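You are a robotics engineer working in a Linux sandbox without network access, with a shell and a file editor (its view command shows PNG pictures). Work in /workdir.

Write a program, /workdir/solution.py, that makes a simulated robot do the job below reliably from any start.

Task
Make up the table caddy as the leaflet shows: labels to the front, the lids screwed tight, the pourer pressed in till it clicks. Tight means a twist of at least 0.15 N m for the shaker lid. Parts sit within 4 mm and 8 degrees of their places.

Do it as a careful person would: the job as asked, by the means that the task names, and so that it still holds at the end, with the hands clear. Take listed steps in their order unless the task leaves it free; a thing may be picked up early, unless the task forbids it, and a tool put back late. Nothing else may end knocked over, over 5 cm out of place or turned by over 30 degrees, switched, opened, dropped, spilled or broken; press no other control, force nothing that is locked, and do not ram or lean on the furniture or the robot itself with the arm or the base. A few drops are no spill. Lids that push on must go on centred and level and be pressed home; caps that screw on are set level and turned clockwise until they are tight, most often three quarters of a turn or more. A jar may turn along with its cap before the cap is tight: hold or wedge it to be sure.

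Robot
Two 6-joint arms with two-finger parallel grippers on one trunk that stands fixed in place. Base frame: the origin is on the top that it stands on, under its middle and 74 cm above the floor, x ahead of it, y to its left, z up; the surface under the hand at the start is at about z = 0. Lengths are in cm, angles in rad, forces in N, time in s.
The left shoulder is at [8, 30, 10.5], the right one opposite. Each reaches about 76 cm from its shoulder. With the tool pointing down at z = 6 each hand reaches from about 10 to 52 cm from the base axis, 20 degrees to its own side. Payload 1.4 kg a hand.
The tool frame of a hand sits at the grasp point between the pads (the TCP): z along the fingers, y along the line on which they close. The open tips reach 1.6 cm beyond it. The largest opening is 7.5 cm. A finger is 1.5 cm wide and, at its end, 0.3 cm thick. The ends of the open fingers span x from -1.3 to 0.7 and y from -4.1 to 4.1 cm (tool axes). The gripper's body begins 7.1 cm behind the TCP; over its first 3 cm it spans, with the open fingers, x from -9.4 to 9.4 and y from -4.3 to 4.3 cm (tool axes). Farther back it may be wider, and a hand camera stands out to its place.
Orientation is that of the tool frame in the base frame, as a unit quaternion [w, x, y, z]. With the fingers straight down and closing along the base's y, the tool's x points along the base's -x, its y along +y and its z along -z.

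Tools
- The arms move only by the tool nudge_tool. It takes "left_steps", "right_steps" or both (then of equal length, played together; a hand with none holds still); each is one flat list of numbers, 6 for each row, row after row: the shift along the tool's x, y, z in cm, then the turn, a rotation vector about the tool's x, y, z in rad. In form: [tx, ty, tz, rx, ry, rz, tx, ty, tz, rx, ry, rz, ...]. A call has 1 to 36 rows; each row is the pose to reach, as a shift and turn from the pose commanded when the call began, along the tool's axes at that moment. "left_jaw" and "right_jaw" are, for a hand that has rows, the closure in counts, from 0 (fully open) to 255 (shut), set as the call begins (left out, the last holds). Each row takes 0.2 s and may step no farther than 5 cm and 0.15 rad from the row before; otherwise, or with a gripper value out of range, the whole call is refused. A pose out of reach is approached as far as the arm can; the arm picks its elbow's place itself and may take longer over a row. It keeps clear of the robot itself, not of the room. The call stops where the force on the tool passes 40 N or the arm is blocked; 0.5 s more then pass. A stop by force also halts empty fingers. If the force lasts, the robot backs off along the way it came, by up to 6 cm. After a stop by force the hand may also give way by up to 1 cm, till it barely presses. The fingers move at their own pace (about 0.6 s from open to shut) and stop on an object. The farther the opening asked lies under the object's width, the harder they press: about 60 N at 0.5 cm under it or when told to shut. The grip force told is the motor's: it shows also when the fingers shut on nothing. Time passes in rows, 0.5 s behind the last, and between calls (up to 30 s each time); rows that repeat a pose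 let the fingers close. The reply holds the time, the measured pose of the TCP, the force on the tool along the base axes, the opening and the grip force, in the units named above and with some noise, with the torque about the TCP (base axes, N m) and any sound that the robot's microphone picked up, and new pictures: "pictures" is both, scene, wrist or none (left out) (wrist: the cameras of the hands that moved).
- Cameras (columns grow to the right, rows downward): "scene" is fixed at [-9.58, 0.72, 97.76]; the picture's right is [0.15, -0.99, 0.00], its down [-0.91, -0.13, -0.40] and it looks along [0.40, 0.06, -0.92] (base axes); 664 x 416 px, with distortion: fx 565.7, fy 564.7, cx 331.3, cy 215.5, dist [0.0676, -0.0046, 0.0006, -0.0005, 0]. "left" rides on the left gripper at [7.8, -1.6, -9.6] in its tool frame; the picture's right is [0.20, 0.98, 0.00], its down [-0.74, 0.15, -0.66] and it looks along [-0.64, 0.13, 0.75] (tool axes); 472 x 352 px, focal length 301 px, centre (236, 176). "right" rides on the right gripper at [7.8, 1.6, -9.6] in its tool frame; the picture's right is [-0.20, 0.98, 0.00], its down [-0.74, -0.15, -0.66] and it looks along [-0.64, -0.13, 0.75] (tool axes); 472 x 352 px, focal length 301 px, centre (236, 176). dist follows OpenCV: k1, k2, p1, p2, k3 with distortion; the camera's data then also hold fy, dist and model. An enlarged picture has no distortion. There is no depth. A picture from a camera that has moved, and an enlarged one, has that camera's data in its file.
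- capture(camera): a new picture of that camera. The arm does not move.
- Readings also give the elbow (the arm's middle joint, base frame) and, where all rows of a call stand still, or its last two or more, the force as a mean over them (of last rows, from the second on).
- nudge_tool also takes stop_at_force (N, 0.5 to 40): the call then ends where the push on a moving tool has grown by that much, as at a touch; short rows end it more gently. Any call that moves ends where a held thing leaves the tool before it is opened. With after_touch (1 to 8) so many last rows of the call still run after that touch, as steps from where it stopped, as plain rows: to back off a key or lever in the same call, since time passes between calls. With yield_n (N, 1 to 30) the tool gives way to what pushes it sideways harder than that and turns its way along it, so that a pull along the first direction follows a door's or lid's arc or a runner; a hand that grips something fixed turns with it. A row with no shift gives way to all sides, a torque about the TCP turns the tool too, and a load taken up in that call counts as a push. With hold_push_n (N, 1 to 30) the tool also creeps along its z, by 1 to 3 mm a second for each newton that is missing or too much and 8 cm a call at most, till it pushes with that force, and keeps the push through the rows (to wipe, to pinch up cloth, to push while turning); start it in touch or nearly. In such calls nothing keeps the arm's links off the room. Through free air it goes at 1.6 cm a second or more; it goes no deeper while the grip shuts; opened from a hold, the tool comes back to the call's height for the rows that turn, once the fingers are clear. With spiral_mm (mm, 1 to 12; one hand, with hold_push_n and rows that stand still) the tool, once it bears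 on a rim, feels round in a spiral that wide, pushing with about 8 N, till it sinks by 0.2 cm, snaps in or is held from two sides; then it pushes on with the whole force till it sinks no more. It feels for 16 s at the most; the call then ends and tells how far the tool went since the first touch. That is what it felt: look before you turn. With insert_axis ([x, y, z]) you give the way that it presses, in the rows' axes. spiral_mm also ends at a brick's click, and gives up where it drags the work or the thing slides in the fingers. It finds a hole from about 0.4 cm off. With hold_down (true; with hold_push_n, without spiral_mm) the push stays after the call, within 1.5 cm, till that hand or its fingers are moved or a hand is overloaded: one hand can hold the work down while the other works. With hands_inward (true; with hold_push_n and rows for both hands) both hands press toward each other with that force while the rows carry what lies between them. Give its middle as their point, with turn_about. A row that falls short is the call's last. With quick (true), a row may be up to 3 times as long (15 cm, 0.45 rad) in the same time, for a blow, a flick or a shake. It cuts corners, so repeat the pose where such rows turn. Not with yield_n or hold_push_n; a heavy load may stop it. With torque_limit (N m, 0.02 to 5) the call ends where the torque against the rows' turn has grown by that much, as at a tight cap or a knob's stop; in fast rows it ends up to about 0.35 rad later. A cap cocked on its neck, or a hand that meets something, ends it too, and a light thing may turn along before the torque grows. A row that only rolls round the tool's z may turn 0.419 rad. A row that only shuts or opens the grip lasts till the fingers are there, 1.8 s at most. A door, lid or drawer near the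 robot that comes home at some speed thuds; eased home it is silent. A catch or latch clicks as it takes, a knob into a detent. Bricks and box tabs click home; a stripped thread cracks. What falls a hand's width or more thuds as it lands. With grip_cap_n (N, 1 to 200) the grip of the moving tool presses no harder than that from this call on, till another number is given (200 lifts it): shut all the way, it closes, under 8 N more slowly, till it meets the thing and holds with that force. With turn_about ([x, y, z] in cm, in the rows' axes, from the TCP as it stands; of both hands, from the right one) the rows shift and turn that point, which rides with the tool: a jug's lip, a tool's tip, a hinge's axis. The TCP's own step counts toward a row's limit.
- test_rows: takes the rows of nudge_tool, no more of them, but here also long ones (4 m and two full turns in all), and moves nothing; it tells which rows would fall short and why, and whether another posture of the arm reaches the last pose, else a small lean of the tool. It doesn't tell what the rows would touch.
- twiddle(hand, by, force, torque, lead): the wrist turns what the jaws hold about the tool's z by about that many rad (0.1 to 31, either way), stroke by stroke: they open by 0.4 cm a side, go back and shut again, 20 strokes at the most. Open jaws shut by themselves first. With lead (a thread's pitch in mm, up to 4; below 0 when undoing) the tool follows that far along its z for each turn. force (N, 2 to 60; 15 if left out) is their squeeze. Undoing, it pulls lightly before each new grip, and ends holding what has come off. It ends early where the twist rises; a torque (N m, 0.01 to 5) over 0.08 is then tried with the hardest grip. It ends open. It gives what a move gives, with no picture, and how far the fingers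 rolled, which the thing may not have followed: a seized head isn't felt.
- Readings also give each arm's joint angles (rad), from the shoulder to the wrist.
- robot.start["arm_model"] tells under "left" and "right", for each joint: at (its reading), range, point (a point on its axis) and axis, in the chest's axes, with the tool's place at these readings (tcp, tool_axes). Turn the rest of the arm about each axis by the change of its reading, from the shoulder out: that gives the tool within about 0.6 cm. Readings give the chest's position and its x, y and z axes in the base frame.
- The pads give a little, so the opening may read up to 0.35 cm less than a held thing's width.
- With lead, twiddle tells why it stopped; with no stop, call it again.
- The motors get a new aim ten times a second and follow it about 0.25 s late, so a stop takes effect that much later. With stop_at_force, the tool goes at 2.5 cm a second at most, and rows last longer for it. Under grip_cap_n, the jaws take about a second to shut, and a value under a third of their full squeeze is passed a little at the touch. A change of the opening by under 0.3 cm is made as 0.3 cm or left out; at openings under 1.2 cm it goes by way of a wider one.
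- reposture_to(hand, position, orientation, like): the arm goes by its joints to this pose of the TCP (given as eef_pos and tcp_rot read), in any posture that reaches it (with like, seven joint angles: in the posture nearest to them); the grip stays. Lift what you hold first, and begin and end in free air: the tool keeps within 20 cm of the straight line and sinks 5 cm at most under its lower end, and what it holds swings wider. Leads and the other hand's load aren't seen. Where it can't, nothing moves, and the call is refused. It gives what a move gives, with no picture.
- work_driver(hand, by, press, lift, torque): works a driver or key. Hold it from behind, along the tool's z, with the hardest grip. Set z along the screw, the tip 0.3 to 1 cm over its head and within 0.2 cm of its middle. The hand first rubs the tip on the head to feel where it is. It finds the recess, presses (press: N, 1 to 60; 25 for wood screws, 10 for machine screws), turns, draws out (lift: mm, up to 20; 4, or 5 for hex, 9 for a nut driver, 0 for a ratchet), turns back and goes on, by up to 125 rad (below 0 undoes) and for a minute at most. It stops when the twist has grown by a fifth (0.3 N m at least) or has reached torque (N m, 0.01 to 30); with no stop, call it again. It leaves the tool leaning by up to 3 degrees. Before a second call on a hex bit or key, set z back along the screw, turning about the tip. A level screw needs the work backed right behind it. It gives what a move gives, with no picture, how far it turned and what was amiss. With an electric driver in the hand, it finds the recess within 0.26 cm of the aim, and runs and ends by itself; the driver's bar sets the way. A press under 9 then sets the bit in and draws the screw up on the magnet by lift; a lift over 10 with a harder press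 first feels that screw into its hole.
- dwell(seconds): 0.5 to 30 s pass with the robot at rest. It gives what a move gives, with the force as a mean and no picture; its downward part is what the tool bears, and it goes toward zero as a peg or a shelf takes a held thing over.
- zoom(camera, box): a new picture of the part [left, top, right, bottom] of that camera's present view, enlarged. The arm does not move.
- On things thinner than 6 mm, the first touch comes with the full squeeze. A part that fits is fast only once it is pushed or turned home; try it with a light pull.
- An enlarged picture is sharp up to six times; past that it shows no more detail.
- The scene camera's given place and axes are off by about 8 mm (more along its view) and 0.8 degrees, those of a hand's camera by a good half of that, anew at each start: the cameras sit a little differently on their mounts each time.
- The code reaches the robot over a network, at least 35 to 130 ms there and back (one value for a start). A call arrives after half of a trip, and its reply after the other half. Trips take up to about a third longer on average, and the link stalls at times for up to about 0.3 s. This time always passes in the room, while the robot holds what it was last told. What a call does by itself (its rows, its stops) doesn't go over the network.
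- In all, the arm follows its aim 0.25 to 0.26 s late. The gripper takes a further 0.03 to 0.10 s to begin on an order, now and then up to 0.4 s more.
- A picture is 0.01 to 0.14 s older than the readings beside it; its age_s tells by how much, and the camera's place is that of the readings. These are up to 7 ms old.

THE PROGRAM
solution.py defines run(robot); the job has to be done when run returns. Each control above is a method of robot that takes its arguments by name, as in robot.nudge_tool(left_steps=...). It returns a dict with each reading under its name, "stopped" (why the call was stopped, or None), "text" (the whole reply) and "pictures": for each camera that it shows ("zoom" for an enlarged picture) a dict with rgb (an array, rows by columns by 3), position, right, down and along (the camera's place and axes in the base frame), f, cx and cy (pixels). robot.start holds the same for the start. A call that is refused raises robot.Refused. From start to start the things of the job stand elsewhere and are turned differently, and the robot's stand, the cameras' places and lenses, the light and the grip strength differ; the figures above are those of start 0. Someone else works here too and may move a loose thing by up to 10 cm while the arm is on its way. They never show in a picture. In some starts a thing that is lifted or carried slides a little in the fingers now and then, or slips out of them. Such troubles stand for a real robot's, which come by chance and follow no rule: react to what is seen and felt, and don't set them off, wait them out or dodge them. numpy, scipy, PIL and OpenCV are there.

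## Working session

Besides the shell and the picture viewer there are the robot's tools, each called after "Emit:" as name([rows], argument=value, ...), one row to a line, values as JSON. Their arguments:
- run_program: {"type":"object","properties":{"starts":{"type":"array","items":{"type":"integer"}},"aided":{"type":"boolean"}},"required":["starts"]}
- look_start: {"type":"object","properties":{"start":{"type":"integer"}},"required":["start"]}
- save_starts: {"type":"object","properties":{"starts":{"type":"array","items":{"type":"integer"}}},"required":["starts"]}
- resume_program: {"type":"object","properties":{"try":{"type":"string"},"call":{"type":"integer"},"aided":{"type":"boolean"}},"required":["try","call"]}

Start 0 reads:
time_s: 0.0
left_eef_pos: [39.72, 29.61, 11.43]
left_tcp_rot: [-0.006, 0.001, 1.0, -0.003]
left_force: [0.4, 0.5, -0.6]
left_wrist_torque: [0.03, 0.0, 0.0]
left_opening: 7.5
left_grip_force: 0.1
left_joint angles: [0.007, 0.44, 0.0, 1.332, 1.384, 1.564, 0.005]
left_elbow: [19.22, 29.91, 34.4]
right_eef_pos: [39.77, -29.67, 11.95]
right_tcp_rot: [-0.016, 0.001, 1.0, 0.002]
right_force: [0.3, 0.6, 0.0]
right_wrist_torque: [-0.04, -0.03, 0.03]
right_opening: 7.5
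right_grip_force: 0.0
right_joint angles: [0.007, 0.461, 0.0, 1.285, 1.428, 1.567, 0.009]
right_elbow: [19.7, -29.89, 34.19]
chest position: [0.01, 0.01, 10.5]
chest axes: [[1.0, 0.0, 0.0], [0.0, 1.0, 0.0], [0.0, 0.0, 1.0]]
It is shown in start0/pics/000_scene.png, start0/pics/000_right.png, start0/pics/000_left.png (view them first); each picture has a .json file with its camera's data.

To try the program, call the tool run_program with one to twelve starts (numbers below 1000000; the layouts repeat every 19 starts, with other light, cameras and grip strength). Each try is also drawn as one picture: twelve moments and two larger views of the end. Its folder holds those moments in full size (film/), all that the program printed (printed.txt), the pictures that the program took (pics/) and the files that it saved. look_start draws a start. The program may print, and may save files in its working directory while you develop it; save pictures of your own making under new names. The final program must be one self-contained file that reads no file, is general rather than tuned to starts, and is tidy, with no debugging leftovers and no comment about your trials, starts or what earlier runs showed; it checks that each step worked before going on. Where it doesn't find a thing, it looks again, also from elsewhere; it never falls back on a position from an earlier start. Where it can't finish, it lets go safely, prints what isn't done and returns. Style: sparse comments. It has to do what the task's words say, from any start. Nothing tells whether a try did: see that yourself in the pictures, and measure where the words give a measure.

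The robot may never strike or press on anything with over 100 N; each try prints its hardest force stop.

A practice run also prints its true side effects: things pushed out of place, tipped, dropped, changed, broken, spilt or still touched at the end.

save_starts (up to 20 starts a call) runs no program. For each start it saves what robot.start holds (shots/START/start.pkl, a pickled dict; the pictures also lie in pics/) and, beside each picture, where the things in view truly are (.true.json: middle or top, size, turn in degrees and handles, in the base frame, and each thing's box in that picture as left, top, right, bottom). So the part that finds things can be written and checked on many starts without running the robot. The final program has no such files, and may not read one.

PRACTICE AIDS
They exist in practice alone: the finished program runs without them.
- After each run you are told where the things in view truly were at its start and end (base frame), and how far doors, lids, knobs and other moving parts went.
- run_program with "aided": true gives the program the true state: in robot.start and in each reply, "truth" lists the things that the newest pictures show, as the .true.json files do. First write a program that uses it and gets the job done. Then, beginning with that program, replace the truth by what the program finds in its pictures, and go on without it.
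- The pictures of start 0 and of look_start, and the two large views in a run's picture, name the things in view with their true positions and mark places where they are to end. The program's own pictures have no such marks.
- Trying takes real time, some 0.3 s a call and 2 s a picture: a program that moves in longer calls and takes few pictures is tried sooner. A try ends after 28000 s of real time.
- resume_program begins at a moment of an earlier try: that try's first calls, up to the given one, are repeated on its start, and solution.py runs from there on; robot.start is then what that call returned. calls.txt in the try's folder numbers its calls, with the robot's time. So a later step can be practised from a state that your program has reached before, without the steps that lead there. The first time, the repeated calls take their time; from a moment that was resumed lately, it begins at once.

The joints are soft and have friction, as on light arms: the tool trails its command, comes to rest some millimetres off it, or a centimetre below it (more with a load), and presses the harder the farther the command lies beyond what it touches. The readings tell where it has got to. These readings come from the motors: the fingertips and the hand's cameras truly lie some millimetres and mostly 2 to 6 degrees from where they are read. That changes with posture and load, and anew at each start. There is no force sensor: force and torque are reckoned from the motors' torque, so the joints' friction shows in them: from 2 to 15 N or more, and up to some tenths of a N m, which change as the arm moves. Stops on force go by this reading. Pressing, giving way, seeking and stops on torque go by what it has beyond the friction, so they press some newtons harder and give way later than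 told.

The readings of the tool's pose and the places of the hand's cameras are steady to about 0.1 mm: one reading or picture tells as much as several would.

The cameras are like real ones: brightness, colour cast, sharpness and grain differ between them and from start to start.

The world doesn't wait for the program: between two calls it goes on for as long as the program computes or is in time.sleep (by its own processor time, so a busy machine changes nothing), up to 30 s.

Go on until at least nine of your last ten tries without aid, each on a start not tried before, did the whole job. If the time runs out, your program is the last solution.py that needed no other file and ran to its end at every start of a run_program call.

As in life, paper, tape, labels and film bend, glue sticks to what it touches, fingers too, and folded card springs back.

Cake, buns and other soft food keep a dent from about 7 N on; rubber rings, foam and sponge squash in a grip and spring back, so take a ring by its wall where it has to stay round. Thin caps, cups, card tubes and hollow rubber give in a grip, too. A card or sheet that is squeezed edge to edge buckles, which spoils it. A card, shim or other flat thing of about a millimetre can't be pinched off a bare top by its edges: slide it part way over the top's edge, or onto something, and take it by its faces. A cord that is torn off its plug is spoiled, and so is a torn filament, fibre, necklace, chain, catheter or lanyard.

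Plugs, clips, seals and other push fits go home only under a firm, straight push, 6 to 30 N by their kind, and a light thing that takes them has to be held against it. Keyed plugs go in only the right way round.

```bash
cd /workdir; ls -laR . | head -50; for f in start0/pics/*.json; do echo $f; cat $f; echo; done; nproc; free -g; python3 -V
```

```text
.:
total 16
drwxr-xr-x  4 agent agent 4096 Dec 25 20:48 .
drwxr-xr-x 22 root  root  4096 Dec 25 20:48 ..
drwxr-xr-x  2 agent agent 4096 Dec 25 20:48 pics
drwxr-xr-x  3 agent agent 4096 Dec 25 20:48 start0

./pics:
total 8
drwxr-xr-x 2 agent agent 4096 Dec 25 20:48 .
drwxr-xr-x 4 agent agent 4096 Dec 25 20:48 ..

./start0:
total 12
drwxr-xr-x 3 agent agent 4096 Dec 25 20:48 .
drwxr-xr-x 4 agent agent 4096 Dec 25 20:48 ..
drwxr-xr-x 2 agent agent 4096 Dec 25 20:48 pics

./start0/pics:
total 864
drwxr-xr-x 2 agent agent   4096 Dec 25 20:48 .
drwxr-xr-x 3 agent agent   4096 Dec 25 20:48 ..
-rw-r--r-- 1 agent agent    195 Jan  1  1970 000_left.json
-rw-r--r-- 1 agent agent 206662 Jan  1  1970 000_left.png
-rw-r--r-- 1 agent agent    197 Jan  1  1970 000_right.json
-rw-r--r-- 1 agent agent 235255 Jan  1  1970 000_right.png
-rw-r--r-- 1 agent agent    273 Jan  1  1970 000_scene.json
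-rw-r--r-- 1 agent agent 416274 Jan  1  1970 000_scene.png
start0/pics/000_left.json
{"position": [32.01, 28.04, 21.26], "right": [-0.2014, 0.9796, -0.0038], "down": [0.747, 0.1561, 0.6463], "along": [0.6336, 0.1274, -0.7631], "f": 300.9, "cx": 236.0, "cy": 176.0, "age_s": 0.047}
start0/pics/000_right.json
{"position": [32.32, -28.08, 21.85], "right": [0.2037, 0.9791, -0.0037], "down": [0.7582, -0.1553, 0.6332], "along": [0.6194, -0.1318, -0.774], "f": 300.9, "cx": 236.0, "cy": 176.0, "age_s": 0.026}
start0/pics/000_scene.json
{"position": [-9.58, 0.72, 97.76], "right": [0.1468, -0.9892, 0.0], "down": [-0.9055, -0.1344, -0.4025], "along": [0.3981, 0.0591, -0.9154], "f": 565.7, "cx": 331.3, "cy": 215.5, "fy": 564.7, "dist": [0.0676, -0.0046, 0.0006, -0.0005, 0], "model": "radial", "age_s": 0.032}
2
               total        used        free      shared  buff/cache   available
Mem:               3           0           3           0           0           3
Swap:              0           0           0
Python 3.13.15
```

View /workdir/start0/pics/000_scene.png

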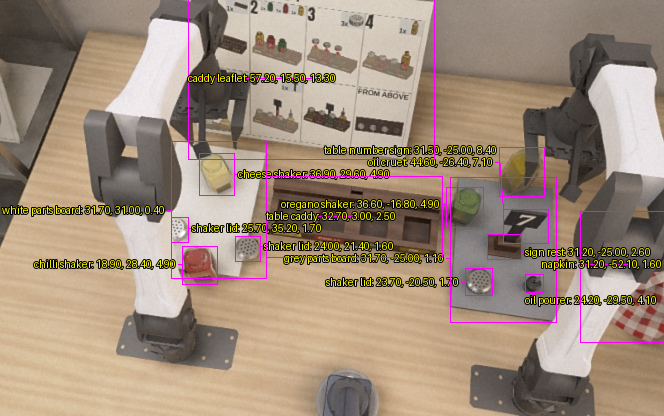

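View /workdir/start0/pics/000_left.png

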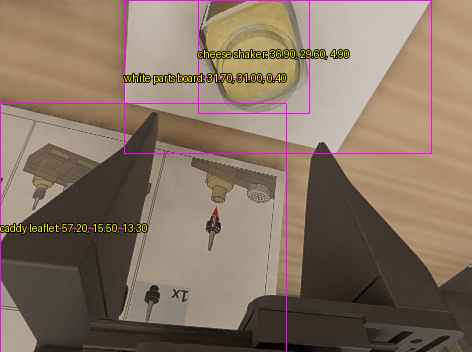

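View /workdir/start0/pics/000_right.png

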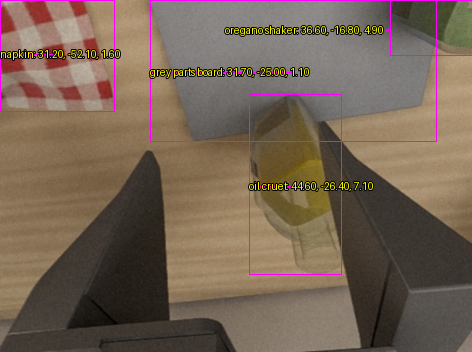

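Emit:
save_starts(starts=[0,1,2,3,4,5,6,7,8,9,10,11,12,13,14,15,16,17,18])

```text
shots/0: start.pkl, pics/000_scene.true.json, pics/000_right.true.json, pics/000_left.true.json
shots/1: start.pkl, pics/000_scene.true.json, pics/000_right.true.json, pics/000_left.true.json
shots/2: start.pkl, pics/000_scene.true.json, pics/000_right.true.json, pics/000_left.true.json
shots/3: start.pkl, pics/000_scene.true.json, pics/000_right.true.json, pics/000_left.true.json
shots/4: start.pkl, pics/000_scene.true.json, pics/000_right.true.json, pics/000_left.true.json
shots/5: start.pkl, pics/000_scene.true.json, pics/000_right.true.json, pics/000_left.true.json
shots/6: start.pkl, pics/000_scene.true.json, pics/000_right.true.json, pics/000_left.true.json
shots/7: start.pkl, pics/000_scene.true.json, pics/000_right.true.json, pics/000_left.true.json
shots/8: start.pkl, pics/000_scene.true.json, pics/000_right.true.json, pics/000_left.true.json
shots/9: start.pkl, pics/000_scene.true.json, pics/000_right.true.json, pics/000_left.true.json
shots/10: start.pkl, pics/000_scene.true.json, pics/000_right.true.json, pics/000_left.true.json
shots/11: start.pkl, pics/000_scene.true.json, pics/000_right.true.json, pics/000_left.true.json
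shots/12: start.pkl, pics/000_scene.true.json, pics/000_right.true.json, pics/000_left.true.json
shots/13: start.pkl, pics/000_scene.true.json, pics/000_right.true.json, pics/000_left.true.json
shots/14: start.pkl, pics/000_scene.true.json, pics/000_right.true.json, pics/000_left.true.json
shots/15: start.pkl, pics/000_scene.true.json, pics/000_right.true.json, pics/000_left.true.json
shots/16: start.pkl, pics/000_scene.true.json, pics/000_right.true.json, pics/000_left.true.json
shots/17: start.pkl, pics/000_scene.true.json, pics/000_right.true.json, pics/000_left.true.json
shots/18: start.pkl, pics/000_scene.true.json, pics/000_right.true.json, pics/000_left.true.json
```

Emit:
look_start(start=1)

```text
time_s: 0.0
left_eef_pos: [39.72, 29.68, 11.69]
left_tcp_rot: [-0.007, 0.0, 1.0, -0.002]
left_force: [0.3, -0.5, -0.4]
left_wrist_torque: [0.04, -0.01, -0.03]
left_opening: 7.51
left_grip_force: 0.1
left_joint angles: [0.007, 0.44, 0.0, 1.319, 1.395, 1.567, 0.007]
left_elbow: [19.22, 29.91, 34.39]
right_eef_pos: [39.7, -29.8, 12.23]
right_tcp_rot: [-0.011, 0.0, 1.0, -0.002]
right_force: [0.1, 0.1, 0.6]
right_wrist_torque: [0.02, -0.02, 0.01]
right_opening: 7.51
right_grip_force: 0.0
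right_joint angles: [0.007, 0.45, 0.0, 1.285, 1.428, 1.574, 0.007]
right_elbow: [19.48, -29.91, 34.3]
chest position: [0.0, 0.0, 10.5]
chest axes: [[1.0, 0.0, 0.0], [0.0, 1.0, 0.0], [0.0, 0.0, 1.0]]
pictures: runs/002_start1/pics/000_scene.png, runs/002_start1/pics/000_right.png, runs/002_start1/pics/000_left.png
```

```bash
cd /workdir; ls shots/0 shots/0/pics; cat shots/0/pics/000_scene.true.json; python3 -c "
import pickle
d=pickle.load(open('shots/0/start.pkl','rb'))
for k,v in d.items():
    if k=='pictures':
        for c,p in v.items(): print(c,{a:(b if a!='rgb' else b.shape) for a,b in p.items()})
    else: print(k,repr(v))
"; pip list 2>/dev/null
```

```text
shots/0:
pics
start.pkl

shots/0/pics:
000_left.json
000_left.png
000_left.true.json
000_right.json
000_right.png
000_right.true.json
000_scene.json
000_scene.png
000_scene.true.json
{"time_s": 0.0, "things": [{"name": "cheese shaker", "centre": [36.9, 29.6, 4.9], "size": [4.6, 4.6, 8.2], "yaw": 37.0, "tilt": 0, "foot_top_z": [0.8, 9.0], "box": [199, 153, 234, 195]}, {"name": "chilli shaker", "centre": [18.9, 28.4, 4.9], "size": [4.6, 4.6, 8.2], "yaw": -161.0, "tilt": 0, "foot_top_z": [0.8, 9.0], "box": [182, 246, 217, 284]}, {"name": "oregano shaker", "centre": [36.6, -16.8, 4.9], "size": [4.6, 4.6, 8.2], "yaw": 167.0, "tilt": 0, "foot_top_z": [0.8, 9.0], "box": [446, 187, 483, 227]}, {"name": "oil cruet", "centre": [44.6, -26.4, 7.1], "size": [4.6, 4.6, 12.6], "yaw": 28.0, "tilt": 0, "foot_top_z": [0.8, 13.4], "box": [499, 147, 544, 196]}, {"name": "table number sign", "centre": [31.5, -25.0, 8.4], "size": [5.6, 0.5, 14.2], "yaw": -90.0, "tilt": 2, "foot_top_z": [1.3, 15.5], "box": [503, 209, 548, 243]}, {"name": "shaker lid", "centre": [24.0, 21.4, 1.6], "size": [4.4, 4.4, 1.8], "yaw": 1.0, "tilt": 19,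 "foot_top_z": [0.0, 3.2], "box": [235, 236, 260, 261]}, {"name": "shaker lid", "centre": [25.7, 35.2, 1.7], "size": [4.4, 4.4, 1.8], "yaw": -90.0, "tilt": 0, "foot_top_z": [0.8, 2.7], "box": [171, 217, 188, 242]}, {"name": "shaker lid", "centre": [23.7, -20.5, 1.7], "size": [4.4, 4.4, 1.8], "yaw": -90.0, "tilt": 0, "foot_top_z": [0.8, 2.7], "box": [465, 268, 492, 295]}, {"name": "oil pourer", "centre": [24.2, -29.5, 4.1], "size": [2.5, 2.5, 6.4], "yaw": -90.0, "tilt": 0, "foot_top_z": [0.9, 7.3], "box": [525, 274, 543, 292]}, {"name": "white parts board", "centre": [31.7, 31.0, 0.4], "size": [18.0, 26.0, 0.8], "yaw": -90.0, "tilt": 0, "foot_top_z": [0.0, 0.8], "box": [171, 141, 266, 278]}, {"name": "sign rest", "centre": [31.2, -25.0, 2.6], "size": [6.0, 4.0, 3.5], "yaw": -90.0, "tilt": 0, "foot_top_z": [0.8, 4.3], "box": [487, 234, 521, 259]}, {"name": "grey parts board", "centre": [31.7, -25.0, 1.1], "size": [18.0, 26.0, 2.2], "yaw": -90.0, "tilt": 0, "foot_top_z": [0.0, 2.3], "box": [450, 177, 556, 322]}, {"name": "caddy leaflet", "centre": [57.2, 15.5, 13.3], "size": [42.0, 19.3, 26.5], "yaw": -91.0, "tilt": 0, "foot_top_z": [0.0, 26.5], "box": [188, -1, 434, 159]}, {"name": "napkin", "centre": [31.2, -52.1, 1.6], "corners": [[19.9, -52.9, 0.5], [34.9, -62.4, 1.3], [41.0, -39.5, 0.1], [24.4, -39.2, 1.3]], "top_z": 5.5, "own_corners": [[35.2, -55.3, 0.1], [30.0, -61.2, 1.6], [20.8, -49.1, 0.1], [41.0, -39.5, 0.1]], "lies_open": 0.34, "box": [580, 211, 683, 342]}, {"name": "table caddy", "centre": [32.7, 3.0, 2.5], "size": [31.0, 10.0, 5.0], "yaw": -90.0, "tilt": 0, "foot_top_z": [0.0, 5.0], "box": [266, 176, 442, 257]}]}stopped None
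text 'time_s: 0.0\nleft_eef_pos: [39.72, 29.61, 11.43]\nleft_tcp_rot: [-0.006, 0.001, 1.0, -0.003]\nleft_force: [0.4, 0.5, -0.6]\nleft_wrist_torque: [0.03, 0.0, 0.0]\nleft_opening: 7.5\nleft_grip_force: 0.1\nleft_joint angles: [0.007, 0.44, 0.0, 1.332, 1.384, 1.564, 0.005]\nleft_elbow: [19.22, 29.91, 34.4]\nright_eef_pos: [39.77, -29.67, 11.95]\nright_tcp_rot: [-0.016, 0.001, 1.0, 0.002]\nright_force: [0.3, 0.6, 0.0]\nright_wrist_torque: [-0.04, -0.03, 0.03]\nright_opening: 7.5\nright_grip_force: 0.0\nright_joint angles: [0.007, 0.461, 0.0, 1.285, 1.428, 1.567, 0.009]\nright_elbow: [19.7, -29.89, 34.19]\nchest position: [0.01, 0.01, 10.5]\nchest axes: [[1.0, 0.0, 0.0], [0.0, 1.0, 0.0], [0.0, 0.0, 1.0]]'
time_s 0.0
left_eef_pos [39.72, 29.61, 11.43]
left_tcp_rot [-0.006, 0.001, 1.0, -0.003]
left_force [0.4, 0.5, -0.6]
left_wrist_torque [0.03, 0.0, 0.0]
left_opening 7.5
left_grip_force 0.1
left_joint angles [0.007, 0.44, 0.0, 1.332, 1.384, 1.564, 0.005]
left_elbow [19.22, 29.91, 34.4]
right_eef_pos [39.77, -29.67, 11.95]
right_tcp_rot [-0.016, 0.001, 1.0, 0.002]
right_force [0.3, 0.6, 0.0]
right_wrist_torque [-0.04, -0.03, 0.03]
right_opening 7.5
right_grip_force 0.0
right_joint angles [0.007, 0.461, 0.0, 1.285, 1.428, 1.567, 0.009]
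right_elbow [19.7, -29.89, 34.19]
chest position [0.01, 0.01, 10.5]
chest axes [[1.0, 0.0, 0.0], [0.0, 1.0, 0.0], [0.0, 0.0, 1.0]]
scene {'position': array([-9.58,  0.72, 97.76]), 'right': array([ 0.1468, -0.9892,  0.    ]), 'down': array([-0.9055, -0.1344, -0.4025]), 'along': array([ 0.3981,  0.0591, -0.9154]), 'f': 565.7, 'cx': 331.3, 'cy': 215.5, 'fy': 564.7, 'dist': array([ 0.0676, -0.0046,  0.0006, -0.0005,  0.    ]), 'model': 'radial', 'age_s': 0.032, 'rgb': (416, 664, 3)}
right {'position': array([ 32.32, -28.08,  21.85]), 'right': array([ 0.2037,  0.9791, -0.0037]), 'down': array([ 0.7582, -0.1553,  0.6332]), 'along': array([ 0.6194, -0.1318, -0.774 ]), 'f': 300.9, 'cx': 236.0, 'cy': 176.0, 'age_s': 0.026, 'rgb': (352, 472, 3)}
left {'position': array([32.01, 28.04, 21.26]), 'right': array([-0.2014,  0.9796, -0.0038]), 'down': array([0.747 , 0.1561, 0.6463]), 'along': array([ 0.6336,  0.1274, -0.7631]), 'f': 300.9, 'cx': 236.0, 'cy': 176.0, 'age_s': 0.047, 'rgb': (352, 472, 3)}
arm_model {'left': {'at': [0.00785, 0.43947, 0.0, 1.33151, 1.38352, 1.56469, 0.00593], 'range': [[-2.58309, 3.01942], [-1.53589, 2.05949], [0.0, 0.0], [0.03491, 3.05433], [-1.53589, 1.53589], [0.03491, 3.10669], [-2.05949, 2.05949]], 'point': [[6.0, 30.0, -4.09], [8.0, 29.98, 0.0], [8.0, 29.98, 0.0], [19.23, 29.89, 23.89], [44.44, 29.7, 24.9], [48.29, 29.67, 17.45], [44.29, 29.68, 13.97]], 'axis': [[0.0, 0.0, -1.0], [0.0079, 1.0, 0.0], [0.0, 0.0, 0.0], [0.0079, 1.0, 0.0], [0.0079, 1.0, 0.0], [0.9999, -0.0079, -0.013], [0.013, 0.0061, 0.9999]], 'slides': [False, False, False, False, False, False, False], 'tcp': [39.72, 29.61, 0.93], 'tool_axes': [[-0.9999, 0.0018, 0.013], [0.0018, 1.0, -0.0061], [-0.013, -0.0061, -0.9999]]}, 'right': {'at': [0.00681, 0.46042, 0.0, 1.28404, 1.42803, 1.56731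, 0.00803], 'range': [[-2.58309, 3.01942], [-1.53589, 2.05949], [0.0, 0.0], [0.03491, 3.05433], [-1.53589, 1.53589], [0.03491, 3.10669], [-2.05949, 2.05949]], 'point': [[6.0, -30.0, -4.09], [8.0, -29.98, 0.0], [8.0, -29.98, 0.0], [19.73, -29.9, 23.66], [44.9, -29.73, 25.33], [48.62, -29.71, 17.81], [44.56, -29.72, 14.41]], 'axis': [[0.0, 0.0, 1.0], [-0.0068, 1.0, 0.0], [0.0, 0.0, 0.0], [-0.0068, 1.0, 0.0], [-0.0068, 1.0, 0.0], [-0.9995, -0.0068, 0.0308], [-0.0308, 0.0034, -0.9995]], 'slides': [False, False, False, False, False, False, False], 'tcp': [39.76, -29.68, 1.45], 'tool_axes': [[-0.9995, 0.0012, 0.0308], [0.0013, 1.0, 0.0033], [-0.0308, 0.0034, -0.9995]]}}
```

```bash
cd /workdir; mkdir -p dev v; cat > dev/mont.py <<'E'
import sys, cv2, numpy as np
def mont(imgs, cols, scale=1.0):
    h=max(i.shape[0] for i in imgs); w=max(i.shape[1] for i in imgs)
    rows=(len(imgs)+cols-1)//cols
    out=np.zeros((rows*h,cols*w,3),np.uint8)
    for k,i in enumerate(imgs):
        out[k//cols*h:k//cols*h+i.shape[0],k%cols*w:k%cols*w+i.shape[1]]=i
    if scale!=1: out=cv2.resize(out,None,fx=scale,fy=scale,interpolation=cv2.INTER_CUBIC if scale>1 else cv2.INTER_AREA)
    return out
if __name__=='__main__':
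    out,cols,scale=sys.argv[1],int(sys.argv[2]),float(sys.argv[3])
    imgs=[]
    for f in sys.argv[4:]:
        i=cv2.imread(f); cv2.putText(i,f.split('/')[-3][-12:]+' '+f.split('/')[-1][:-4] if f.count('/')>1 else f,(3,12),0,0.4,(0,0,255),1); imgs.append(i)
    cv2.imwrite(out,mont(imgs,cols,scale))
E
python3 dev/mont.py v/a.png 3 1 shots/{0,1,2,3,4,5,6,7,8}/pics/000_scene.png; python3 dev/mont.py v/b.png 3 1 shots/{9,10,11,12,13,14,15,16,17,18}/pics/000_scene.png
```

```text
(no output)
```

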